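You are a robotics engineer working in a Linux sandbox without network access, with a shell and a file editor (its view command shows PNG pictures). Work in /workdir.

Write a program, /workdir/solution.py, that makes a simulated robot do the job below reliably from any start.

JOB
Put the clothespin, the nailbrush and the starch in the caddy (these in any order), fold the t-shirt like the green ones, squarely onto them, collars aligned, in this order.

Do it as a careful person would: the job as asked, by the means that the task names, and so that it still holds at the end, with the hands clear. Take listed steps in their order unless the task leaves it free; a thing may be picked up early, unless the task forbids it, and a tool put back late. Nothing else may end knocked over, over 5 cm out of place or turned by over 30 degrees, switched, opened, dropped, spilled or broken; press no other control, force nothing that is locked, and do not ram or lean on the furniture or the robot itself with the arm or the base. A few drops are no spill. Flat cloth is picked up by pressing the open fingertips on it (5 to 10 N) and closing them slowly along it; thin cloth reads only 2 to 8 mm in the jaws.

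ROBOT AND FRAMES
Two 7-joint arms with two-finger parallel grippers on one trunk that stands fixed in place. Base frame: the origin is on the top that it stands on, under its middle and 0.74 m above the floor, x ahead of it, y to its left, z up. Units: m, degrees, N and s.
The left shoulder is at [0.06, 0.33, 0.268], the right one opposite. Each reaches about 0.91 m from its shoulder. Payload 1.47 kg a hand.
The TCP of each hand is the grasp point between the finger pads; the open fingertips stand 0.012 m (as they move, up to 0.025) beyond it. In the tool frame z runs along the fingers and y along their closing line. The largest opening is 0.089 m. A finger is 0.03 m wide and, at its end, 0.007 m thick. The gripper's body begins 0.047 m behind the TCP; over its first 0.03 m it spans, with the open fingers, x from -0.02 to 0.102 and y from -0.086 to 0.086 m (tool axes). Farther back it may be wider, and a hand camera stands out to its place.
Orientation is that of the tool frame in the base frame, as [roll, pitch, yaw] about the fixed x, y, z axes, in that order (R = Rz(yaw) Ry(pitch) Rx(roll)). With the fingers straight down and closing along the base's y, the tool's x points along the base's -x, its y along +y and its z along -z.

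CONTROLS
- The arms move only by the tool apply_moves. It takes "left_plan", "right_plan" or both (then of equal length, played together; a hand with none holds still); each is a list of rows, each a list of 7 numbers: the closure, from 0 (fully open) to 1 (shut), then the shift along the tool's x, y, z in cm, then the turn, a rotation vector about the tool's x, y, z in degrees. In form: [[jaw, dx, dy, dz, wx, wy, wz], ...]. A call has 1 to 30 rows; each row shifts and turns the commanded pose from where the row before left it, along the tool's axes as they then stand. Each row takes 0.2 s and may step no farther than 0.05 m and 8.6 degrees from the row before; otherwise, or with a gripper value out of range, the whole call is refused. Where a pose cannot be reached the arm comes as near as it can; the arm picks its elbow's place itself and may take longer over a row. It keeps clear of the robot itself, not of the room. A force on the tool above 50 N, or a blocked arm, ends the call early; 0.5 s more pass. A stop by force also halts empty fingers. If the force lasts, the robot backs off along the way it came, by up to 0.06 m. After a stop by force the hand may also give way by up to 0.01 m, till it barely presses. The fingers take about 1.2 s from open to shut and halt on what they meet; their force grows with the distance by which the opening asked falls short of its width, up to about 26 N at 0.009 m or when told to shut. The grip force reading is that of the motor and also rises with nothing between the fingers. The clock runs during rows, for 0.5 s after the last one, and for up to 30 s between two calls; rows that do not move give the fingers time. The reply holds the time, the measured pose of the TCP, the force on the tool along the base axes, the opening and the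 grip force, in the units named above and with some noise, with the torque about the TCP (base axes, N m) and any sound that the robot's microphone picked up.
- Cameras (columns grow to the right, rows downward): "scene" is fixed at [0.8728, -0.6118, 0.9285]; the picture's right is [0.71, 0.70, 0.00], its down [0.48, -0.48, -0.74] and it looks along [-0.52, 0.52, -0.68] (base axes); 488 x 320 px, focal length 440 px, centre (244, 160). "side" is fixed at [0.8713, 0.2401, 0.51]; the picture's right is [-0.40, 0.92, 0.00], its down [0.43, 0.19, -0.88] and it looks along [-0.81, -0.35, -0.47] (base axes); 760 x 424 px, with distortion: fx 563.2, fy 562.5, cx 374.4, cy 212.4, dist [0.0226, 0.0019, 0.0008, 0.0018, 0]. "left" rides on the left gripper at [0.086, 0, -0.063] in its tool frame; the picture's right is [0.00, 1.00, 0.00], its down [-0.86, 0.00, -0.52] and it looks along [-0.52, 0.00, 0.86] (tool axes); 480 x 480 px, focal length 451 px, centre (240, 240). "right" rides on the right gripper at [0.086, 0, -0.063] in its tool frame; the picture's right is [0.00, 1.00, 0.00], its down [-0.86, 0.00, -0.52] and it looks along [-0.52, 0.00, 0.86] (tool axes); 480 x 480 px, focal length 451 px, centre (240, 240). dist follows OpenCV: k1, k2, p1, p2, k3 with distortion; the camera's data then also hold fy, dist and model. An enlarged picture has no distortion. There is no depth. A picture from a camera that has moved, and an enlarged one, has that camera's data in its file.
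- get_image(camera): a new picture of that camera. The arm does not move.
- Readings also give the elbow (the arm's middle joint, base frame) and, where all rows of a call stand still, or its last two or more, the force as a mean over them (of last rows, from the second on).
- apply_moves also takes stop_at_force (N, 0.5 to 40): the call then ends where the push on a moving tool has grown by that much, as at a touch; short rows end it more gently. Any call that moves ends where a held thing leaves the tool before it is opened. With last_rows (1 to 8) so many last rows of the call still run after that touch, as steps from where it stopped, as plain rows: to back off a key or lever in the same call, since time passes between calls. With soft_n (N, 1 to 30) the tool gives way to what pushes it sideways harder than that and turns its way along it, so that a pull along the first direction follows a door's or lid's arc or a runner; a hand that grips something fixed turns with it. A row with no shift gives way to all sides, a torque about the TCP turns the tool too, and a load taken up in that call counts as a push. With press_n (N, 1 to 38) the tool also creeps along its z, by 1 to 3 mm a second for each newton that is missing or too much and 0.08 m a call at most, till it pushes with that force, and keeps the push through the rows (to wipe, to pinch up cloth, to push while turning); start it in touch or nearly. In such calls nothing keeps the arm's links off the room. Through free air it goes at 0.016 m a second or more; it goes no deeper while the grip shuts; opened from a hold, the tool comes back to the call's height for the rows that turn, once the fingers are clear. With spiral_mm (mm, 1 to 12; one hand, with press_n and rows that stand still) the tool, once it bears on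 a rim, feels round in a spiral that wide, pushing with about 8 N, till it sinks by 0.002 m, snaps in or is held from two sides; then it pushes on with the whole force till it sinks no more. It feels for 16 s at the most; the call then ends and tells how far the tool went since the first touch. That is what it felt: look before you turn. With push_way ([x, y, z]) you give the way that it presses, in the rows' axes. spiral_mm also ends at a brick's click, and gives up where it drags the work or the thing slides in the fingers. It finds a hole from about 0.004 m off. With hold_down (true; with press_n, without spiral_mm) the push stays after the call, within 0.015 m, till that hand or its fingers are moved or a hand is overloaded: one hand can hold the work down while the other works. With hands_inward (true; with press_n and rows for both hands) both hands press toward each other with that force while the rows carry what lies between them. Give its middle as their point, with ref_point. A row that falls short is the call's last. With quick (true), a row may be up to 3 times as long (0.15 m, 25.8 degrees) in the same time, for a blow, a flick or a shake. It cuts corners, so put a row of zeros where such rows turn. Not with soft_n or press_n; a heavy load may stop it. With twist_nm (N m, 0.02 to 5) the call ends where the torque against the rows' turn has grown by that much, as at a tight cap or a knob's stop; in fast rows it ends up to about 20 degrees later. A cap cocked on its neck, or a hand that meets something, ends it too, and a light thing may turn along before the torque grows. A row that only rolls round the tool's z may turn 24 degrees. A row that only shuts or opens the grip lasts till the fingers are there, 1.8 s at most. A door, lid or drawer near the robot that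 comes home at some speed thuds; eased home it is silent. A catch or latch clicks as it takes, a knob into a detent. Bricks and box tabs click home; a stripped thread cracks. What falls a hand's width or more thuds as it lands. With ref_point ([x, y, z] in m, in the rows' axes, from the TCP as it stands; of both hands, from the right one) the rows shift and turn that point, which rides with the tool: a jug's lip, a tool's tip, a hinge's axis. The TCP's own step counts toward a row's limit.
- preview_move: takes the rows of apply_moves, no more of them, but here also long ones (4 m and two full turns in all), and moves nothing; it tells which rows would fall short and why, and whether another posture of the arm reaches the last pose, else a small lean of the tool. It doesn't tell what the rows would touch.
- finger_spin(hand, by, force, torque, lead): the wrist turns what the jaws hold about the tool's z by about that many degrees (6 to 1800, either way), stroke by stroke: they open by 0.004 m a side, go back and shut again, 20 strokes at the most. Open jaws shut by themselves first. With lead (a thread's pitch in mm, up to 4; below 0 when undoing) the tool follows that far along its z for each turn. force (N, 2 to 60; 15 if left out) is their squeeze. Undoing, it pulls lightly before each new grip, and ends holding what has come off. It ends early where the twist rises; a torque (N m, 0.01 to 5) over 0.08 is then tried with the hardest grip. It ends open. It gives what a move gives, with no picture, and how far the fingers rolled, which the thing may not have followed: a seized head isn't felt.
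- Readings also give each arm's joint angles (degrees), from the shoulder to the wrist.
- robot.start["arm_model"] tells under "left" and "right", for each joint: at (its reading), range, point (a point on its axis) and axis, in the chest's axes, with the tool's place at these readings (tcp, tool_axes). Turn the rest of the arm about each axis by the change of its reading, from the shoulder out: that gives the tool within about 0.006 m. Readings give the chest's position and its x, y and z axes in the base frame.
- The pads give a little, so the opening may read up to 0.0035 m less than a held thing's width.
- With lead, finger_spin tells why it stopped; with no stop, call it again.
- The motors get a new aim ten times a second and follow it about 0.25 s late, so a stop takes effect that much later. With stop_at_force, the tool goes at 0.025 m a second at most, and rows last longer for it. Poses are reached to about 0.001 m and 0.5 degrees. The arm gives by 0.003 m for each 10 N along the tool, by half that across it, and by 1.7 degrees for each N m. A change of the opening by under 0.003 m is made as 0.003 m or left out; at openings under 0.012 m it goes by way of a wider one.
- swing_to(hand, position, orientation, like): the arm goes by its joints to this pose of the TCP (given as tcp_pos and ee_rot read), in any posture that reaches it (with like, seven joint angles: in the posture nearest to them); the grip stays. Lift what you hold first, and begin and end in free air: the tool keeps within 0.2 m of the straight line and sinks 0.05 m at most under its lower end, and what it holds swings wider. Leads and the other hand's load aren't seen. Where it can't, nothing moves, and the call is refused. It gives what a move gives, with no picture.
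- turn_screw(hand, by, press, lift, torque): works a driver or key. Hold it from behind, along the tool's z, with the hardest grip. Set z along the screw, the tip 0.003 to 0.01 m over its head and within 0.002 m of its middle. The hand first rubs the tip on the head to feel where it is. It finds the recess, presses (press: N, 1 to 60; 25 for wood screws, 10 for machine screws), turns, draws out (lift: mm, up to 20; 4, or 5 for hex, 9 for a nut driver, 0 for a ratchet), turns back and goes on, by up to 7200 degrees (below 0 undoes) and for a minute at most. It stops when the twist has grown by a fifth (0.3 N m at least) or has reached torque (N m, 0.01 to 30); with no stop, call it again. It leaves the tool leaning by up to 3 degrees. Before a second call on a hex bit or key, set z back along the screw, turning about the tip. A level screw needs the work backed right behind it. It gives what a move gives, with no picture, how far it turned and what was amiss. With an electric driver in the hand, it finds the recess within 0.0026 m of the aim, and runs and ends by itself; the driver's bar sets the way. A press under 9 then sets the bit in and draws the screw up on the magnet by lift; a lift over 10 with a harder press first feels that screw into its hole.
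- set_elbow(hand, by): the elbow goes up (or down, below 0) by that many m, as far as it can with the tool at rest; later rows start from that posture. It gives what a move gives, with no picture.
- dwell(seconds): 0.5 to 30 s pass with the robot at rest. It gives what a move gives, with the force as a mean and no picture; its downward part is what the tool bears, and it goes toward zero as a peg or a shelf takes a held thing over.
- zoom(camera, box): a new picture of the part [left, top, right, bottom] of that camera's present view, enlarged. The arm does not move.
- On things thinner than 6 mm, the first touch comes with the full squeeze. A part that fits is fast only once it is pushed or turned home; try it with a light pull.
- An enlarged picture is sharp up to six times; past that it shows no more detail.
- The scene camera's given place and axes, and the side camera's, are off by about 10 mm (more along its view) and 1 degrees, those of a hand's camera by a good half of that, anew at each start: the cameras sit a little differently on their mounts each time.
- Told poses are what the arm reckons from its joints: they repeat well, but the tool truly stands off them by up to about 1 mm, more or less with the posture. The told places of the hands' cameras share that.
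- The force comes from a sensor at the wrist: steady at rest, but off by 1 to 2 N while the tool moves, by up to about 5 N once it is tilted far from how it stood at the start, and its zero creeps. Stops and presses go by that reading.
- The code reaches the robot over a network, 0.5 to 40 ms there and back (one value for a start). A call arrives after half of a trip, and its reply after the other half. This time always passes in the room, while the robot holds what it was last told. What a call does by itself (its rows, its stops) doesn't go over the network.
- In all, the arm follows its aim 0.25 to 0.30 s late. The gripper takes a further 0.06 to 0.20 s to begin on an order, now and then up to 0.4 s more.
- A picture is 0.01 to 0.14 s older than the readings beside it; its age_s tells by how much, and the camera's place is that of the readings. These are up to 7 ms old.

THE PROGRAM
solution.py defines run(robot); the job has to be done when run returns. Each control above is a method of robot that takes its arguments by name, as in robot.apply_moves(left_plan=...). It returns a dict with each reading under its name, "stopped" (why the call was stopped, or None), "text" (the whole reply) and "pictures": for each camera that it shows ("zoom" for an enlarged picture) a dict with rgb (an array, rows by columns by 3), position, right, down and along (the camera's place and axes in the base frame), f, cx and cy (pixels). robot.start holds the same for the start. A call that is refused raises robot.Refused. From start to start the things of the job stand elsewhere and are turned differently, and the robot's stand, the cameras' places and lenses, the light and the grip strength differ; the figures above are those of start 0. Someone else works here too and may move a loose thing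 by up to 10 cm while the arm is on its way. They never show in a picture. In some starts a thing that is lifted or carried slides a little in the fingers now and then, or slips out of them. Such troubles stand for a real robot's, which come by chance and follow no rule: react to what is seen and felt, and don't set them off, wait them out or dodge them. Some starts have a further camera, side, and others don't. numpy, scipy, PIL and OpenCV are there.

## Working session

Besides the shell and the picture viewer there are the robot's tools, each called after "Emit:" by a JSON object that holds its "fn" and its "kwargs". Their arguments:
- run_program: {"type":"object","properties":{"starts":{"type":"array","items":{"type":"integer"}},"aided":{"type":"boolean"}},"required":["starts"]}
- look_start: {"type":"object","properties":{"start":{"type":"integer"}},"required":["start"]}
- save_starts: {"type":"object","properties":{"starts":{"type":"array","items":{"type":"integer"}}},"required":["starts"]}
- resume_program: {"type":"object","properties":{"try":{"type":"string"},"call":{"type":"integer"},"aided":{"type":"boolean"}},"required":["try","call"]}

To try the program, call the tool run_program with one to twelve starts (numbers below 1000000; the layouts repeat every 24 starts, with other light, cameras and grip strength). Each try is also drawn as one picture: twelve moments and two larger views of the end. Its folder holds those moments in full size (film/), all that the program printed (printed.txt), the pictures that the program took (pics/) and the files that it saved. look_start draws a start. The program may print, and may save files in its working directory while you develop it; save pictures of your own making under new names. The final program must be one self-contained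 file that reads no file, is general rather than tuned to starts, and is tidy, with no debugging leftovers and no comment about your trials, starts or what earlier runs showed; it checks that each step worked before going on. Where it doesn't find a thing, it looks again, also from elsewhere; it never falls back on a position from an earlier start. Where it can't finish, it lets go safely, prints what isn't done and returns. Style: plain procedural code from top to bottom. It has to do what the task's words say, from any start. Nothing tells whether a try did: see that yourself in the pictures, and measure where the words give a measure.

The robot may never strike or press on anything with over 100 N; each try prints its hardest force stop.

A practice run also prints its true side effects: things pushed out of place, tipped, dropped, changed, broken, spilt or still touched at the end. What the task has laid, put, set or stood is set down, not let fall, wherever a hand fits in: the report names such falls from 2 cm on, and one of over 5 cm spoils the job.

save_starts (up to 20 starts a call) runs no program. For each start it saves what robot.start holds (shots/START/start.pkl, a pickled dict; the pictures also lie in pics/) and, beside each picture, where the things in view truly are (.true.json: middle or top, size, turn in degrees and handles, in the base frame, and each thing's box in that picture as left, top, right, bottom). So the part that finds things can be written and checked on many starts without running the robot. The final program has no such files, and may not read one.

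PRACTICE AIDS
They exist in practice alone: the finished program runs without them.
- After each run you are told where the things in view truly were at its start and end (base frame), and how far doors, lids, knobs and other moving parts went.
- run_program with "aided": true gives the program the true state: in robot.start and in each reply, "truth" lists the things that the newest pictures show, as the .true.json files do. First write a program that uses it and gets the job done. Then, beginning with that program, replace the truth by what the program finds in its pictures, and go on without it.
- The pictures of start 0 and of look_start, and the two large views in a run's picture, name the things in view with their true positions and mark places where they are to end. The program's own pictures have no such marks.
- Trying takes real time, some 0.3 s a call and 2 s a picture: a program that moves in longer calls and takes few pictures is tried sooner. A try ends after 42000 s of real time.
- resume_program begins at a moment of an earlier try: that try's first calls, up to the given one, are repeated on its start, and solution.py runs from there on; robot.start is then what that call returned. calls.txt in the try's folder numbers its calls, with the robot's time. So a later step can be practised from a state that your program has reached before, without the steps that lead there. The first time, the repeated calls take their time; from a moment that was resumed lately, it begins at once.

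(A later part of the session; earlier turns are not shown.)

```bash
cd /workdir && cat src/a_head.py src/b_move.py
```

```text
import itertools

import cv2
import numpy as np
from scipy.ndimage import gaussian_filter1d, uniform_filter1d
from scipy.optimize import least_squares
from scipy.spatial.transform import Rotation

LEFT, RIGHT = HANDS = ("left", "right")
SHOULDER = {LEFT: np.array([0.06, 0.33]), RIGHT: np.array([0.06, -0.33])}
SHOULDER_Z = 0.268
MAST = np.array([-0.02, 0.0])
CAMERA_IN_TOOL = np.array([0.086, 0.0, -0.063])
FINGERS_DOWN = Rotation.from_euler("xyz", [180, 0, 180], degrees=True)
MAX_OPENING = 0.089
TIP = 0.025  # the fingertips stand this far beyond the TCP at small openings

# Length, width and height of the rigid things.
SIZE = {
    "starch": (0.066, 0.036, 0.026),
    "nailbrush": (0.078, 0.030, 0.024),
    "clothespin": (0.085, 0.022, 0.016),
    "caddy": (0.150, 0.135, 0.042),
    "pile": (0.218, 0.184, 0.038),
}

# The robot, its last readings, the openings asked and the camera mount errors.
state = {}


# ---------------------------------------------------------------- geometry

def unit(v):
    return np.asarray(v, float) / max(np.linalg.norm(v), 1e-9)


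def direction(degrees):
    return np.array([np.cos(np.radians(degrees)), np.sin(np.radians(degrees))])


def angle_of(v):
    return np.degrees(np.arctan2(v[1], v[0]))


def left_of(v):
    return np.array([-v[1], v[0]])


def distance(a, b):
    return float(np.linalg.norm(np.asarray(a)[:2] - np.asarray(b)[:2]))


def box_along(points, axis):
    """Middle, length and width of the box round the points that lies along axis."""
    axes = np.array([axis, left_of(axis)])
    low, high = (points @ axes.T).min(0), (points @ axes.T).max(0)
    return (low + high) / 2 @ axes, *(high - low)


def tightest_axis(points):
    """The long direction of the smallest rectangle round the points."""
    _, (a, b), turn = cv2.minAreaRect(np.float32(points * 1000))
    return direction(turn if a > b else turn + 90)


def area_of(polygon):
    return cv2.contourArea(np.float32(polygon))


def depth_in(polygon, point):
    """Distance of the point from the polygon's edge, below zero outside."""
    return cv2.pointPolygonTest(np.float32(polygon * 1000), tuple(map(float, point[:2] * 1000)), True) / 1000


# ---------------------------------------------------------------- arm poses
# A pose is [x, y, z, yaw, lean x, lean y, opening]. The yaw is not wrapped, since the wrist cannot
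# turn through its stop; the jaws close across it and the camera sits on its back side. The lean is
# the way, in degrees, in which the fingers point off the vertical.

class NotDone(Exception):
    """A step could not be done."""


def attitude(pose):
    lean = Rotation.from_rotvec([pose[5], -pose[4], 0], degrees=True)
    return lean * Rotation.from_euler("z", pose[3], degrees=True) * FINGERS_DOWN


def bearing(hand, point):
    """Direction from the shoulder to the point; the wrist's stop lies at this yaw."""
    angle = angle_of(np.asarray(point)[:2] - SHOULDER[hand])
    return (angle + 160) % 360 - 160


def pose_now(hand):
    readings = state["readings"]
    place = np.array(readings[hand + "_tcp_pos"], float)
    turn = Rotation.from_euler("xyz", readings[hand + "_ee_rot"], degrees=True)
    fingers = turn.apply([0, 0, 1])
    lean = unit(fingers[:2]) * np.degrees(np.arccos(np.clip(-fingers[2], -1, 1)))
    yaw = (attitude([0, 0, 0, 0, *lean]) * FINGERS_DOWN.inv()).inv() * turn * FINGERS_DOWN.inv()
    yaw = yaw.as_rotvec(degrees=True)[2]
    wrist = readings[hand + "_joint angles"][6] * (1 if hand == LEFT else -1)
    yaw += 360 * np.round((bearing(hand, place) + 180 + wrist - yaw) / 360)
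    return np.array([*place, yaw, *lean, state["opening"][hand]])


def in_reach(hand, pose):
    """True where the arm is neither stretched out nor has its elbow far behind the shoulder."""
    fingers = attitude(pose).apply([0, 0, 1])
    flange = pose[:3] - 0.247 * fingers - np.append(SHOULDER[hand], SHOULDER_Z)
    wrist = flange - 0.076 * unit(flange - (flange @ fingers) * fingers)
    span = np.linalg.norm(wrist)
    if not 0.125 < span < 0.615 or np.hypot(*flange[:2]) < 0.188:
        return False
    rise = np.arcsin(wrist[2] / span) + np.arccos((span ** 2 - 0.0346) / (0.595 * span))
    return 0.298 * np.cos(rise) > (-0.15 if hand == LEFT else -0.11)


def pose_at(hand, point, z, yaw, opening, lean=(0, 0)):
    """The pose with the fingertips at the point and height, leaning no more than the arm needs."""
    outward = unit(np.asarray(point) - SHOULDER[hand])
    for extra in sorted(range(-60, 85, 3), key=abs):
        pose = np.array([*point, z, yaw, *(np.asarray(lean) + extra * outward), opening])
        pose[:3] -= attitude(pose).apply([0, 0, TIP])
        if in_reach(hand, pose):
            return pose
    raise NotDone(f"the {hand} hand does not reach {np.round(point, 2)}")


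def pinch_pose(hand, point, z, yaw, opening, tilt=0):
    """A pose in which both fingertips come down at once: it leans only about the closing line."""
    changes = itertools.product(range(-36, 37, 3), range(-60, 61, 10))
    for extra, turn in sorted(changes, key=lambda change: abs(change[0]) + 0.4 * abs(change[1])):
        rise = 0.015 * abs(np.sin(np.radians(tilt + extra)))
        pose = np.array([*point, z + rise, yaw + turn, *((tilt + extra) * direction(yaw + turn)), opening])
        pose[:3] -= attitude(pose).apply([0, 0, TIP])
        if in_reach(hand, pose) and 15 < pose[3] - bearing(hand, point) < 345:
            return pose
    raise NotDone(f"the {hand} hand does not reach {np.round(point, 2)}")


def wound(hand, point, yaw):
    """The same yaw, within the wrist's range."""
    return bearing(hand, point) + (yaw - bearing(hand, point)) % 360


def half_turns(hand, stations):
    """The half turns to add to the yaws of (point, yaw) stations to keep the wrist off its stop."""
    wrist = [yaw - bearing(hand, point) for point, yaw in stations]
    return 180 * round(1 - (max(wrist) + min(wrist)) / 360)


def eye_pose(hand, point, z, yaw):
    """The pose in which the hand's camera stands over the point and looks straight down."""
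    pose = np.array([*point, z, wound(hand, point, yaw), *(-31 * direction(yaw)), MAX_OPENING])
    pose[:3] -= attitude(pose).apply(CAMERA_IN_TOOL)
    return pose


def changed(pose, rise=0.0, opening=None, shift=(0, 0)):
    return np.array([*(pose[:2] + shift), pose[2] + rise, *pose[3:6], pose[6] if opening is None else opening])


# ---------------------------------------------------------------- moving

def row_between(a, b):
    back = attitude(a).inv()
    closure = np.clip(1 - b[6] / MAX_OPENING, 0, 1)
    return [float(v) for v in (closure, *back.apply(b[:3] - a[:3]) * 100, *(back * attitude(b)).as_rotvec(degrees=True))]


def move(*legs, step=0.045, **options):
    """Go through legs, each a dict of a pose for one hand or both. True if nothing ended the move early."""
    hands = [hand for hand in HANDS if any(hand in leg for leg in legs)]
    paths = {hand: [pose_now(hand)] for hand in hands}
    if step > 0.05:
        options["quick"] = True
    for leg in legs:
        ends = {hand: leg.get(hand, paths[hand][-1]) for hand in hands}
        gaps = {hand: ends[hand] - paths[hand][-1] for hand in hands}
        rows = max(max(np.linalg.norm(gap[:3]) / step,
                       (abs(gap[3]) + np.linalg.norm(gap[4:6])) / (20 if step > 0.05 else 8.2)) for gap in gaps.values())
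        rows = max(1, int(np.ceil(rows)))
        for hand in hands:
            paths[hand] += [ends[hand] - np.append(gaps[hand][:6], 0) * k / rows for k in range(rows)[::-1]]
    for first in range(0, len(paths[hands[0]]) - 1, 30):
        parts = {hand: path[first:first + 31] for hand, path in paths.items()}
        plans = {hand + "_plan": list(map(row_between, part, part[1:])) for hand, part in parts.items()}
        reply = state["readings"] = state["robot"].apply_moves(**plans, **options)
        state["opening"].update({hand: part[-1][6] for hand, part in parts.items()})
        report(reply, hands, len(parts[hands[0]]) - 1)  # DEV
        if reply["stopped"] or "short by" in reply["text"]:
            return False
    return True


def carry(*legs, **options):
    if not move(*legs, **options):
        raise NotDone(f"a move ended early ({state['readings']['stopped'] or 'out of reach'})")


def round_shoulder(hand, start, end, share):
    """A point on the way from start to end, which bends so as to keep off the hand's shoulder."""
    spoke = start[:2] + (end[:2] - start[:2]) * share - SHOULDER[hand]
    least = np.interp(share, (0, 1), [min(0.33, distance(point, SHOULDER[hand])) for point in (start, end)])
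    return SHOULDER[hand] + unit(spoke) * max(least, np.linalg.norm(spoke))


def travel(poses):
    """Take the hands to their poses through free air. True if they got there."""
    starts = {hand: pose_now(hand) for hand in poses}
    swing = max(abs(bearing(hand, poses[hand]) - bearing(hand, starts[hand])) for hand in poses)
    return move(*({hand: np.append(round_shoulder(hand, start, poses[hand], share), (start + (poses[hand] - start) * share)[2:])
                   for hand, start in starts.items()} for share in np.linspace(0, 1, 2 + int(swing // 25))[1:]), step=0.13)


def raise_elbows():
    """The elbows sink as the arms work, until a joint meets its stop: lift them again."""
    for hand in HANDS:
        if abs(state["readings"][hand + "_joint angles"][2]) > 32:
            log("joints", hand, state["readings"][hand + "_joint angles"], state["readings"][hand + "_elbow"])  # DEV
            state["readings"] = state["robot"].set_elbow(hand=hand, by=0.2)
            log("raised", hand, state["readings"][hand + "_joint angles"], state["readings"][hand + "_elbow"], state["readings"]["time_s"], state["readings"]["text"][:150].replace("\n", " "))  # DEV


def opening_of(hand):
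    return state["readings"][hand + "_opening"]


def tips_now(hand):
    pose = pose_now(hand)
    return pose[:3] + attitude(pose).apply([0, 0, TIP])


def parked(hand):
    side = 1 if hand == LEFT else -1
    return pose_at(hand, (0.4, 0.45 * side), 0.22, wound(hand, (0.4, 0.45 * side), 180 - 60 * side), MAX_OPENING)
```

```bash
cd /workdir && cat src/c_see.py
```

```text
# ---------------------------------------------------------------- pictures

def table_colour(hand, colours):
    """The table's colour as this camera renders it: the commonest nearly grey one in all its pictures."""
    some = colours[::12, ::12].reshape(-1, 3)
    some = some[(np.abs(some[:, :2] - (-0.1, 0.1)).max(1) < 0.3) & (some[:, 2] > 4.2)]
    seen = state["greys"][hand] = np.vstack([state["greys"][hand], some])
    counts, reds, blues = np.histogram2d(*seen[:, :2].T, bins=24, range=((-0.4, 0.2), (-0.2, 0.4)))
    red, blue = np.unravel_index(cv2.GaussianBlur(counts, (0, 0), 1).argmax(), counts.shape)
    return np.median(seen[np.hypot(*(seen[:, :2] - (reds[red] + 0.012, blues[blue] + 0.012)).T) < 0.06], axis=0)


def colour_masks(hand, rgb):
    """Masks of the known colours, judged against the table's."""
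    logs = np.log(cv2.GaussianBlur(np.float32(rgb), (0, 0), 0.8) + 2)
    colours = np.dstack([logs[..., 0] - logs[..., 1], logs[..., 2] - logs[..., 1], logs[..., 1]])
    red, blue, light = np.moveaxis(colours - table_colour(hand, colours), 2, 0)
    masks = {
        "table": (np.hypot(red, blue) < 0.11) & (light > -0.5),
        "yellow": (blue < -0.66) & (red > 0.05) & (red < 0.6 - 0.6 * (blue + 1)) & (red < -0.6 * blue),
        "sun": (blue < -0.58) & (red > 0.7) & (red < -1.9 * blue),
        "teal": (red < -0.2) & (blue > -0.3) & (blue < -0.05),
        "pile": (red < -0.12) & (blue < -0.38),
        "caddy": (red > 0.72) & (blue > -0.5 * red) & (blue < -0.1),
        "starch": (blue + 0.6 * red > 0.075) & (red < 0.2) & (blue > 0.02),
        "starch in the shade": (blue + 0.6 * red > 0.075) & (red < 0.2) & (blue > 0.14),
        "clothespin": (red > 0.25) & (blue > -0.03 - 0.06 * red) & (light > -1.1),
        "nailbrush": (red > 0.2) & (blue < -0.22) & (blue < -0.6 * red) & (blue > -2 * red),
    }
    return {name: np.uint8(mask & (light > -1.9)) for name, mask in masks.items()}


def look(hand):
    view = dict(state["robot"].get_image(camera=hand)["pictures"][hand], hand=hand)
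    view["masks"] = colour_masks(hand, view["rgb"])
    return view


def look_down(hand, point, z):
    """A picture from straight above the point."""
    for yaw in sorted(bearing(hand, point) + np.arange(40, 321, 20), key=lambda yaw: abs(yaw - pose_now(hand)[3])):
        if in_reach(hand, eye_pose(hand, point, z, yaw)):
            travel({hand: eye_pose(hand, point, z, yaw)})
            break
    return look(hand)


def camera(view, mount=None):
    """Place and axes of the view's camera, corrected for how it sits on its mount."""
    mount = state["mount"][view["hand"]] if mount is None else mount
    axes = np.array([view["right"], view["down"], view["along"]], float).T
    return np.array(view["position"]) + axes @ mount[:3], axes @ Rotation.from_rotvec(mount[3:]).as_matrix()


def pixel_rays(view, pixels):
    centre = np.array([view["cx"], view["cy"]]) - 0.5
    return np.column_stack([(pixels - centre) / view["f"], np.ones(len(pixels))])


def on_plane(view, pixels, z):
    place, axes = camera(view)
    rays = pixel_rays(view, pixels) @ axes.T
    return place[:2] + rays[:, :2] * (place[2] - z) / np.maximum(-rays[:, 2:], 0.05)


def share_of_table_round(view, contour):
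    inner, outer = (cv2.drawContours(np.zeros_like(view["masks"]["table"]), [contour], 0, 1, t) for t in (9, 21))
    cv2.drawContours(inner, [contour], 0, 1, -1)
    return view["masks"]["table"][outer > inner].sum() / max(1, (outer > inner).sum())


def outlines(view, mask, z, bridge=0.0, on_table=0.0):
    """Outlines of a mask's patches on the plane at height z, the largest first."""
    mask = cv2.medianBlur(mask, 3)
    size = 2 * int(bridge / 2 * view["f"] / (view["position"][2] - z)) + 1
    disc = cv2.getStructuringElement(cv2.MORPH_ELLIPSE, (size, size))
    contours, _ = cv2.findContours(cv2.morphologyEx(mask, cv2.MORPH_CLOSE, disc),
                                   cv2.RETR_EXTERNAL, cv2.CHAIN_APPROX_NONE)
    contours = [c for c in contours if len(c) > 30 and share_of_table_round(view, c) >= on_table]
    return sorted((on_plane(view, c[:, 0], z) for c in contours), key=area_of, reverse=True)


def find_thing(view, name, slack=0.02):
    """Middle and long axis of the patch that has this thing's colour and size, or None."""
    length, width, height = SIZE[name]
    z = height if name in ("caddy", "pile") else height / 2
    best = None
    bridge = 0.004 if name == "clothespin" else 0.016
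    masks = [mask for colour, mask in view["masks"].items() if colour.startswith(name)]
    for outline in (found for mask in masks for found in outlines(view, mask, z, bridge, on_table=0.3)):
        axis = tightest_axis(outline)
        if name == "clothespin":
            hull = cv2.convexHull(np.float32(outline * 1000))
            m = cv2.moments(hull)
            axis = direction(np.degrees(np.arctan2(2 * m["mu11"], m["mu20"] - m["mu02"])) / 2)
        middle, a, b = box_along(outline, axis)
        misfit = max(abs(a - length), abs(b - width))
        if misfit < slack and area_of(outline) > 0.4 * length * width and distance(middle, MAST) > 0.1:
            best, slack = dict(middle=middle, axis=axis, outline=outline, misfit=misfit), misfit
    return best


def shirt_outline(view, z=0.004):
    masks = view["masks"]
    found = outlines(view, masks["yellow"] | masks["sun"] | masks["teal"], z, bridge=0.006)
    return found[0] if found and area_of(found[0]) > 0.004 else None


# ---------------------------------------------------------------- camera mounts

def plan_picture(view, corner, cell=0.0015, size=(800, 520)):
    """The view's fine detail as seen from above on a common grid, and the map from that grid to its pixels."""
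    place, axes = camera(view)
    lens = np.array([[view["f"], 0, view["cx"] - 0.5], [0, view["f"], view["cy"] - 0.5], [0, 0, 1]])
    grid = lens @ axes.T @ np.array([[0, cell, 0], [cell, 0, 0], np.append(corner, 0.02) - place]).T
    free = np.ones(view["rgb"].shape[:2], np.uint8)
    free[310:, :100] = free[310:, 380:] = 0
    free, grey = (cv2.warpPerspective(image, grid, size, flags=cv2.WARP_INVERSE_MAP | cv2.INTER_LINEAR)
                  for image in (free, np.log(np.float32(view["rgb"]).sum(2) + 30)))
    detail = cv2.GaussianBlur(grey, (0, 0), 0.8) - cv2.GaussianBlur(grey, (0, 0), 5)
    return detail, cv2.erode(free, np.ones((31, 31)), borderValue=0), grid


def matched_pixels(plan_a, plan_b, patch=10, search=18):
    """Pixels of the same spots in two views."""
    (a, free_a, grid_a), (b, free_b, grid_b) = plan_a, plan_b
    mask = np.pad((free_a & free_b)[30:-30, 30:-30], 30)
    corners = cv2.goodFeaturesToTrack(a, 60, 0.02, 7, mask=mask, blockSize=7)
    pairs, wide = [], patch + search
    for col, row in [] if corners is None else corners[:, 0].astype(int):
        fit = cv2.matchTemplate(b[row - wide:row + wide + 1, col - wide:col + wide + 1],
                                a[row - patch:row + patch + 1, col - patch:col + patch + 1], cv2.TM_CCOEFF_NORMED)
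        y, x = np.unravel_index(fit.argmax(), fit.shape)
        if fit[y, x] > 0.8 and 0 < min(x, y) and max(x, y) < 2 * search:
            fine = [(c - a_) / (4 * b_ - 2 * a_ - 2 * c + 1e-9) for a_, b_, c in (fit[y, x - 1:x + 2], fit[y - 1:y + 2, x])]
            pairs.append([grid_a @ [col, row, 1], grid_b @ [col + x - search + fine[0], row + y - search + fine[1], 1]])
    pairs = np.array(pairs).reshape(-1, 2, 3)
    return pairs[:, 0, :2] / pairs[:, 0, 2:], pairs[:, 1, :2] / pairs[:, 1, 2:]


def calibrate(views):
    """Find the mount errors of both hand cameras with which the rays to matched spots meet."""
    plans = [plan_picture(view, (-0.12, -0.6)) for view in views]
    matches = []
    for i, j in itertools.combinations(range(len(views)), 2):
        a, b = matched_pixels(plans[i], plans[j])
        matches.append((i, j, pixel_rays(views[i], a), pixel_rays(views[j], b)))
    usual = np.array([0.004, 0.004, 0.007, 0.009, 0.009, 0.009])

    def misses(errors):
        mounts = dict(zip(HANDS, errors.reshape(2, 6) * usual))
        cameras = [camera(view, mounts[view["hand"]]) for view in views]
        gaps = []
        for i, j, a, b in matches:
            across = np.cross(a @ cameras[i][1].T, b @ cameras[j][1].T)
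            gaps.append(across @ (cameras[i][0] - cameras[j][0]) / np.linalg.norm(across, axis=1) / 0.001)
        gaps = np.concatenate(gaps)
        return np.append(gaps / (1 + gaps ** 2) ** softness, errors)

    errors = np.zeros(12)
    for softness in (0.25, 0.4):
        errors = least_squares(misses, errors).x
    state["mount"] = dict(zip(HANDS, errors.reshape(2, 6) * usual))
    log("mount", {h: (m * [1000, 1000, 1000, 57, 57, 57]).round(1).tolist() for h, m in state["mount"].items()}, sum(len(m[2]) for m in matches))  # DEV
```

```bash
cd /workdir && cat src/e_shapes.py
```

```text
# ---------------------------------------------------------------- shapes of the shirt and the pile
# A frame is [x, y, angle]. A shirt's frame stands on the middle of its near end and points to the collar.

def mirrored(half):
    half = np.array(half)
    return np.vstack([half * (1, -1), half[::-1]])


FLAT = mirrored([(0, 0.156), (0.24, 0.161), (0.228, 0.2), (0.312, 0.253), (0.379, 0.135), (0.412, 0.066),
                 (0.425, 0.053), (0.414, 0.01)])
FOLDED = mirrored([(0, 0.084), (0.198, 0.092), (0.208, 0.06), (0.218, 0.05), (0.208, 0.01)])


def axes_of(frame):
    return np.array([direction(frame[2]), direction(frame[2] + 90)])


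def placed(frame, points):
    return frame[:2] + np.asarray(points) @ axes_of(frame)


def in_frame(frame, points):
    return (points - frame[:2]) @ axes_of(frame).T


def evenly(outline, step):
    """The outline, anticlockwise, as points at equal steps."""
    if cv2.contourArea(np.float32(outline), True) < 0:
        outline = outline[::-1]
    ring = np.vstack([outline, outline[:1]])
    gone = np.append(0, np.cumsum(np.linalg.norm(np.diff(ring, axis=0), axis=1)))
    return np.column_stack([np.interp(np.arange(0, gone[-1], step), gone, ring[:, k]) for k in (0, 1)])


def gaps_to(polygon, points):
    """Distances of the points from the polygon's edge."""
    edges = np.roll(polygon, -1, 0) - polygon
    offsets = points[:, None] - polygon
    share = np.clip((offsets * edges).sum(2) / ((edges ** 2).sum(1) + 1e-12), 0, 1)
    return np.linalg.norm(offsets - share[..., None] * edges, axis=2).min(1)


def depths_in(convex, points):
    """How deep the points lie in an anticlockwise convex polygon, below zero outside."""
    inward = np.array([left_of(unit(edge)) for edge in np.roll(convex, -1, 0) - convex])
    return (points @ inward.T - (convex * inward).sum(1)).min(1)


def fit_frame(outline, shape, guess):
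    """The frame near the guess in which the shape matches the outline, and the mean gap that is left."""
    points, frame = evenly(outline, 0.006), np.array(guess, float)
    for softness in (0.02, 0.004):
        frame = least_squares(lambda f: gaps_to(shape, in_frame(f, points)), frame, loss="cauchy",
                              f_scale=softness, x_scale=(0.01, 0.01, 3)).x
    return frame, gaps_to(shape, in_frame(frame, points)).mean()


def folded_frame(outline):
    """The frame of a folded shirt, told by the collar's two tips."""
    middle, axis = box_along(outline, tightest_axis(outline))[0], angle_of(tightest_axis(outline))
    guesses = [(*(middle - 0.109 * direction(turn)), turn) for turn in axis + np.arange(0, 360, 90)]
    return np.array(min(guesses, key=lambda guess: fit_frame(outline, FOLDED, guess)[1]))


def covered_share(outline, frame, along, across):
    """How much of a rectangle in the frame lies within the outline."""
    spots = placed(frame, list(itertools.product(np.linspace(*along, 14), np.linspace(*across, 14))))
    return np.mean([depth_in(outline, spot) > 0 for spot in spots])


def last_inside(outline, point, way):
    """Where the line from a point within the outline leaves it."""
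    while depth_in(outline, point) > 0:
        point = point + 0.001 * way
    return point


def inward_at(outline, tip):
    """The direction from a corner into the cloth, and the share of a small disc round it that is cloth."""
    disc = [radius * direction(turn) for radius in (0.012, 0.019, 0.025) for turn in range(0, 360, 6)]
    cloth = [step for step in disc if depth_in(outline, tip + step) > 0]
    return unit(np.sum(cloth, axis=0) if cloth else outline.mean(0) - tip), len(cloth) / len(disc)


def stitch_scores(view, points):
    """For points of an outline, a millimetre apart, how dark a line of stitches runs 12 mm inside it."""
    ahead = np.roll(points, -12, 0) - np.roll(points, 12, 0)
    inward = ahead[:, ::-1] * (-1, 1) / np.linalg.norm(ahead, axis=1)[:, None]
    band = points + np.arange(0, 0.02, 0.001)[:, None, None] * inward
    place, axes = camera(view)
    rays = (np.dstack([band, np.full(band.shape[:2], 0.004)]) - place) @ axes
    pixels = np.float32(rays[..., :2] / rays[..., 2:] * view["f"] + (view["cx"] - 0.5, view["cy"] - 0.5))
    light = cv2.remap(np.log(np.float32(view["rgb"][..., 1]) + 5), pixels, None, cv2.INTER_CUBIC)
    light = uniform_filter1d(light, 50, axis=1, mode="wrap")
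    return np.max([np.minimum(light[k - 5:k - 3].mean(0), light[k + 4:k + 6].mean(0)) - light[k - 1:k + 2].mean(0)
                   for k in range(9, 14)], axis=0)


def stitched_edges(view, outline):
    """The outline's straight runs, anticlockwise, as (start, end, stitch score)."""
    points = evenly(gaussian_filter1d(outline, 1.5, axis=0, mode="wrap"), 0.001)
    scores, edges = stitch_scores(view, points), []
    corners = cv2.approxPolyDP(np.float32(points * 1000), 4, True)[:, 0] / 1000
    corners = sorted(np.linalg.norm(points - corner, axis=1).argmin() for corner in corners)
    for first, last in itertools.permutations(corners, 2):
        run = np.arange(first, last + len(points) * (last < first) + 1) % len(points)
        length = distance(points[first], points[last])
        bow = np.abs((points[run] - points[first]) @ left_of(unit(points[last] - points[first]))).max()
        if length > 0.07 and len(run) < 1150 * length and bow < 0.003 + 0.05 * length:
            edges.append((points[first], points[last], np.median(scores[run][20:-20])))
    return edges


def find_hem(view, outline):
    """The two ends of the hem where it is a part of the outline, or None."""
    hems = [(a, b) for a, b, score in stitched_edges(view, outline)
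            if 0.2 < distance(a, b) < 0.335 and score > (0.018 if 0.295 < distance(a, b) < 0.325 else 0.03)]
    return max(hems, key=lambda ends: distance(*ends), default=None)


def free_corners(view, outline):
    """The outline's corners, first those that are sharp, belong to a cuff and lie near the right arm."""
    cuff_ends = [end for a, b, score in stitched_edges(view, outline)
                 if distance(a, b) < 0.125 and 0.035 < score < 0.115 for end in (a, b)]
    corners = cv2.convexHull(cv2.approxPolyDP(np.float32(outline * 1000), 4, True))[:, 0] / 1000
    return sorted(corners, key=lambda corner: inward_at(outline, corner)[1] + 0.8 * distance(corner, SHOULDER[RIGHT])
                  - 0.15 * any(distance(corner, end) < 0.012 for end in cuff_ends))


def shows_print(view):
    return bool([found for found in outlines(view, view["masks"]["teal"], 0.004)
                 if area_of(found) > 0.002 and depth_in(shirt_outline(view), found.mean(0)) > 0])


# ---------------------------------------------------------------- room to work in

def table_outline(views):
    patches = [outlines(view, cv2.erode(view["masks"]["table"], np.ones((5, 5))), 0.0) for view in views]
    points = np.vstack([patch for found in patches for patch in found if area_of(patch) > 0.02])
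    return cv2.approxPolyDP(cv2.convexHull(np.float32(points * 1000)), 3, True)[:, 0] / 1000


def footprint(thing, name):
    corners = np.array([(1, 1), (-1, 1), (-1, -1), (1, -1)]) * SIZE[name][:2] / 2
    return placed(np.append(thing["middle"], angle_of(thing["axis"])), corners)


def plan_room():
    """Where the spread shirt lies best, and the shift of the caddy that makes room for it."""
    ring = np.array([direction(turn) for turn in range(0, 360, 20)])
    table, bases = state["table"], np.array([SHOULDER[LEFT], SHOULDER[RIGHT]])
    fixed = [footprint(state["pile"], "pile"), MAST + 0.05 * ring, *(base + 0.065 * ring for base in bases)]
    rim, caddy_rim = evenly(FLAT, 0.02), evenly(footprint(state["caddy"], "caddy"), 0.03)
    swept_area = np.vstack([rim, rim + (0.06, 0), *(rim[::3] * (1, share) for share in (0.2, 0.45, 0.7))])

    def faults(plan):
        caddy = footprint(state["caddy"], "caddy") + plan[3:]
        cloth, swept = placed(plan, rim), placed(plan, swept_area)
        hem = placed(plan, [(0.012, across) for across in (0.14, 0.06, -0.06, -0.14)])
        cuffs = placed(plan, [(0.3, 0.25), (0.3, -0.25)])
        return np.maximum(0, np.concatenate([
            depths_in(caddy, swept) + 0.03,
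            *(depths_in(obstacle, swept) + 0.02 for obstacle in fixed),
            *(3 * (depths_in(obstacle, caddy_rim + plan[3:]) + 0.025) for obstacle in fixed),
            3 * (0.015 - depths_in(table, caddy)),
            0.5 * (0.015 - depths_in(table, cloth)),
            3 * (0.03 - depths_in(table, np.vstack([hem, cuffs]))),
            4 * (0.13 - np.linalg.norm(hem - MAST, axis=1)),
            0.1 * (0.17 - np.linalg.norm(hem - MAST, axis=1)),
            2 * (0.16 - np.linalg.norm(hem[[0, -1]] - bases, axis=1)),
            [0.002 * abs(plan[2]), 0.15 * abs(plan[1]), 0.015 * np.linalg.norm(plan[3:])]]))

    fits = [least_squares(faults, (0.13, 0.01, 1, *shift), x_scale=(0.01, 0.01, 3, 0.01, 0.01), max_nfev=40)
            for shift in ((0, -0.01), (-0.05, -0.12), (0, -0.25))]
    plan = min(fits, key=lambda fit: fit.cost).x
    return plan[:3], plan[3:]
```

```bash
cd /workdir && cat src/d_items.py
```

```text
# ---------------------------------------------------------------- the three things and the caddy

# Each thing's place in the caddy (along and across it), the side of it that the jaws span,
# and how far from its middle it is taken.
SLOTS = {
    "nailbrush": ((-0.027, -0.026), 0.030, 0.015),
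    "clothespin": ((-0.024, 0.028), 0.022, 0.015),
    "starch": ((0.045, 0.0), 0.066, 0.0),
}
LOOKOUTS = [(0.38, -0.15), (0.38, -0.45), (0.42, 0.05)]
PILE_LOOKOUTS = [(0.33, 0.3), (0.25, 0.58), (-0.05, 0.58)]


def look_from(point):
    travel({RIGHT: eye_pose(RIGHT, point, 0.58, 270)})
    return look(RIGHT)


def search(name, near):
    """Look for a thing from above, first from the lookout nearest to a point."""
    for point in sorted(LOOKOUTS, key=lambda lookout: distance(lookout, near)):
        found = find_thing(look_from(point), name, slack=0.016)
        if found:
            return found
    return None


def slot_in(caddy, name):
    """The thing's place in the caddy and the hand's yaw there, with the camera away from the shoulder."""
    outward = caddy["axis"] * np.sign(caddy["axis"] @ (caddy["middle"] - SHOULDER[RIGHT]))
    along, across = SLOTS[name][0]
    point = caddy["middle"] + along * outward + across * left_of(outward)
    return point, wound(RIGHT, point, angle_of(-outward))


def grip_pose(name, middle, yaw, z, opening, tilt):
    point = middle - SLOTS[name][2] * direction(yaw)
    return pose_at(RIGHT, point, z + 0.015 * np.sin(np.radians(tilt)), yaw, opening, tilt * direction(yaw))


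def holds(name):
    return opening_of(RIGHT) > SLOTS[name][1] - 0.012


def nudge(name, middle):
    """Draw a thing that leaves no room for the fingers away from the caddy, with the fingertips on its top."""
    top = changed(pose_now(RIGHT), opening=0)
    top[:3] = *middle, SIZE[name][2] + TIP
    move({RIGHT: changed(pose_now(RIGHT), 0.04)}, {RIGHT: changed(top, 0.06)})
    move({RIGHT: changed(top, 0.01)})
    move({RIGHT: changed(top, -0.006)}, stop_at_force=3)
    move({RIGHT: changed(pose_now(RIGHT), shift=0.03 * unit(middle - state["caddy"]["middle"]))}, step=0.008, press_n=3)


def pick(name, thing, tilt):
    """Take the thing, looking at it again on the way down. True if it is in the hand."""
    span = SLOTS[name][1]
    wide = span + 0.02
    for z in (0.16, 0.06, 0.06, 0.06):
        yaw = angle_of(thing["axis"]) + (90 if name == "starch" else 0)
        yaw += half_turns(RIGHT, [(thing["middle"], yaw)])
        aim = thing["middle"]
        move({RIGHT: pose_at(RIGHT, aim, z, yaw, wide)}, step=0.12)
        thing = find_thing(look(RIGHT), name, slack=0.028)
        if thing is None:
            return False
        if z < 0.1 and distance(thing["middle"], aim) < 0.006:
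            break
    yaw += (angle_of(thing["axis"]) + (90 if name == "starch" else 0) - yaw + 90) % 180 - 90
    log("pick", name, thing["middle"].round(4), round(angle_of(thing["axis"]), 1), truth(name))  # DEV
    low = grip_pose(name, thing["middle"], yaw, 0.003 if span < 0.05 else 0.0, wide, tilt)
    move({RIGHT: changed(low, 0.035)})
    if move({RIGHT: low}, stop_at_force=8):
        move({RIGHT: changed(low, opening=span - 0.005 if name == "starch" else 0)})
    else:
        nudge(name, thing["middle"])
    move({RIGHT: changed(pose_now(RIGHT), 0.1)})
    return state["opening"][RIGHT] < wide and holds(name)


def set_in(name, caddy, tilt):
    """Lower the held thing into the caddy until it stands, and let go. True if it was set down there."""
    point, yaw = slot_in(caddy, name)
    shut = state["opening"][RIGHT]
    floor = 0.004 + (0.003 if SLOTS[name][1] < 0.05 else 0.0)
    for shift in ((0, 0), (0.01, 0), (-0.01, 0), (0, 0.01), (0, -0.01), None):
        aim = caddy["middle"] if shift is None else point + shift[0] * direction(yaw) + shift[1] * direction(yaw + 90)
        low = grip_pose(name, aim, yaw, floor - 0.001, shut, tilt)
        if tips_now(RIGHT)[2] > 0.08:
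            move({RIGHT: changed(low, 0.1)})
        move({RIGHT: changed(low, 0.052)})
        if not holds(name):
            return False
        move({RIGHT: low}, stop_at_force=5)
        if pose_now(RIGHT)[2] < low[2] + 0.013 or shift is None:
            break
        move({RIGHT: changed(pose_now(RIGHT), 0.02)})
    here = changed(pose_now(RIGHT), opening=opening_of(RIGHT) + 0.008)
    move({RIGHT: here}, {RIGHT: here}, {RIGHT: changed(here, 0.1)})
    return True


def look_at_caddy(near=None):
    """Find the caddy again, and name the things that do not show in it."""
    for point in (state["caddy"]["middle"] if near is None else near, *LOOKOUTS):
        view = look_from((max(point[0], 0.33), point[1]))
        caddy = find_thing(view, "caddy")
        if caddy:
            state["caddy"] = caddy
            inside = {name: sum(area_of(patch) for patch in outlines(view, view["masks"][name], 0.025, 0.008)
                                if depth_in(footprint(caddy, "caddy"), patch.mean(0)) > 0.008) for name in SLOTS}
            log("inside", {name: round(inside[name] / SIZE[name][0] / SIZE[name][1], 2) for name in SLOTS})  # DEV
            return [name for name in SLOTS if inside[name] < 0.15 * SIZE[name][0] * SIZE[name][1]]
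    raise NotDone("the caddy is not to be seen")


def fill_caddy():
    """Put in the things that lie on the table. Gives the names of those that did not get there."""
    failed = []
    for name in SLOTS:
        for _ in range(5):
            raise_elbows()
            look_at_caddy()
            thing = search(name, state["caddy"]["middle"] + (0.1, 0))
            tilt = 15 if distance(state["caddy"]["middle"], SHOULDER[RIGHT]) < 0.24 else 0
            if thing and pick(name, thing, tilt) and set_in(name, state["caddy"], tilt):
                break
        else:
            failed.append(name)
    return failed


def slide_caddy(target):
    """Take the caddy by the rim of a wall and slide it over the table to the target."""
    for _ in range(4):
        caddy = state["caddy"]
        shift = target - caddy["middle"]
        if np.linalg.norm(shift) < 0.012:
            return
        walls = [(caddy["middle"] + side * (size / 2 - 0.002) * axis, axis) for side in (1, -1)
                 for size, axis in zip(SIZE["caddy"], (caddy["axis"], left_of(caddy["axis"])))]
        point, across = max(walls, key=lambda wall: min(distance(wall[0] + k * shift, SHOULDER[RIGHT]) for k in (0, 1)))
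        yaw = angle_of(across) + 90
        yaw += half_turns(RIGHT, [(point, yaw), (point + shift, yaw)])
        low = pinch_pose(RIGHT, point, 0.033, yaw, 0.03)
        travel({RIGHT: changed(low, 0.1)})
        move({RIGHT: changed(low, 0.02)})
        if move({RIGHT: low}, stop_at_force=5):
            move({RIGHT: changed(low, opening=0)})
            move({RIGHT: changed(low, 0.001, 0, shift)}, step=0.015)
        here = changed(pose_now(RIGHT), opening=0.024)
        move({RIGHT: here}, {RIGHT: changed(here, 0.1)})
        look_at_caddy(target)
        log("slid", target.round(3), state["caddy"]["middle"].round(3), truth("caddy"))  # DEV
    raise NotDone("the caddy does not slide to its place")


def look_at_pile(points):
    """Find the pile from above one of the points, and its frame from right above it."""
    for point in points:
        pile = find_thing(look_down(LEFT, point, 0.5), "pile", slack=0.035)
        if pile and distance(pile["middle"], point) > 0.04:
            pile = find_thing(look_down(LEFT, pile["middle"], 0.5), "pile", slack=0.035)
        if pile:
            state["pile"] = dict(pile, frame=folded_frame(pile["outline"]))
            log("pile", state["pile"]["frame"].round(3), pile["middle"].round(3), round(pile["misfit"], 3), truth("folded green t-shirt"))  # DEV
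            return
    raise NotDone("the pile is not to be seen")


def survey():
    """Look over the table with both hand cameras, calibrate them, and find the caddy and the pile."""
    move({LEFT: eye_pose(LEFT, (0.38, 0.55), 0.58, 90), RIGHT: eye_pose(RIGHT, (0.38, -0.15), 0.58, 270)}, step=0.12)
    views = [look(LEFT), look(RIGHT)]
    move({LEFT: eye_pose(LEFT, (0.36, 0.15), 0.6, 90), RIGHT: eye_pose(RIGHT, (0.38, -0.45), 0.58, 270)}, step=0.12)
    views += [look(LEFT), look(RIGHT)]
    heaps = [outline for outline in (shirt_outline(view, 0.02) for view in views) if outline is not None]
    heap = max(heaps, key=area_of).mean(0) if heaps else (0, 0)
    spots = {LEFT: np.array([max(heap[0], 0.33), max(heap[1], 0.1)]), RIGHT: np.array([0.38, min(heap[1] - 0.3, -0.2)])}
    for yaw in (90, 180, 270):
        move({hand: pose_at(hand, spot - 0.08 * direction(yaw), 0.26, wound(hand, spot, yaw), MAX_OPENING)
              for hand, spot in spots.items()}, step=0.12)
        views += [look(LEFT), look(RIGHT)]
    calibrate(views)
    state["table"] = table_outline(views[:4])
    caddies, piles = ([found for found in (find_thing(view, name, 0.035) for view in views[:4]) if found]
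                      for name in ("caddy", "pile"))
    state["caddy"] = min(caddies, key=lambda found: found["misfit"], default=dict(middle=np.array(LOOKOUTS[0])))
    look_at_pile([pile["middle"] for pile in piles] + PILE_LOOKOUTS)
    travel({LEFT: parked(LEFT)})
```

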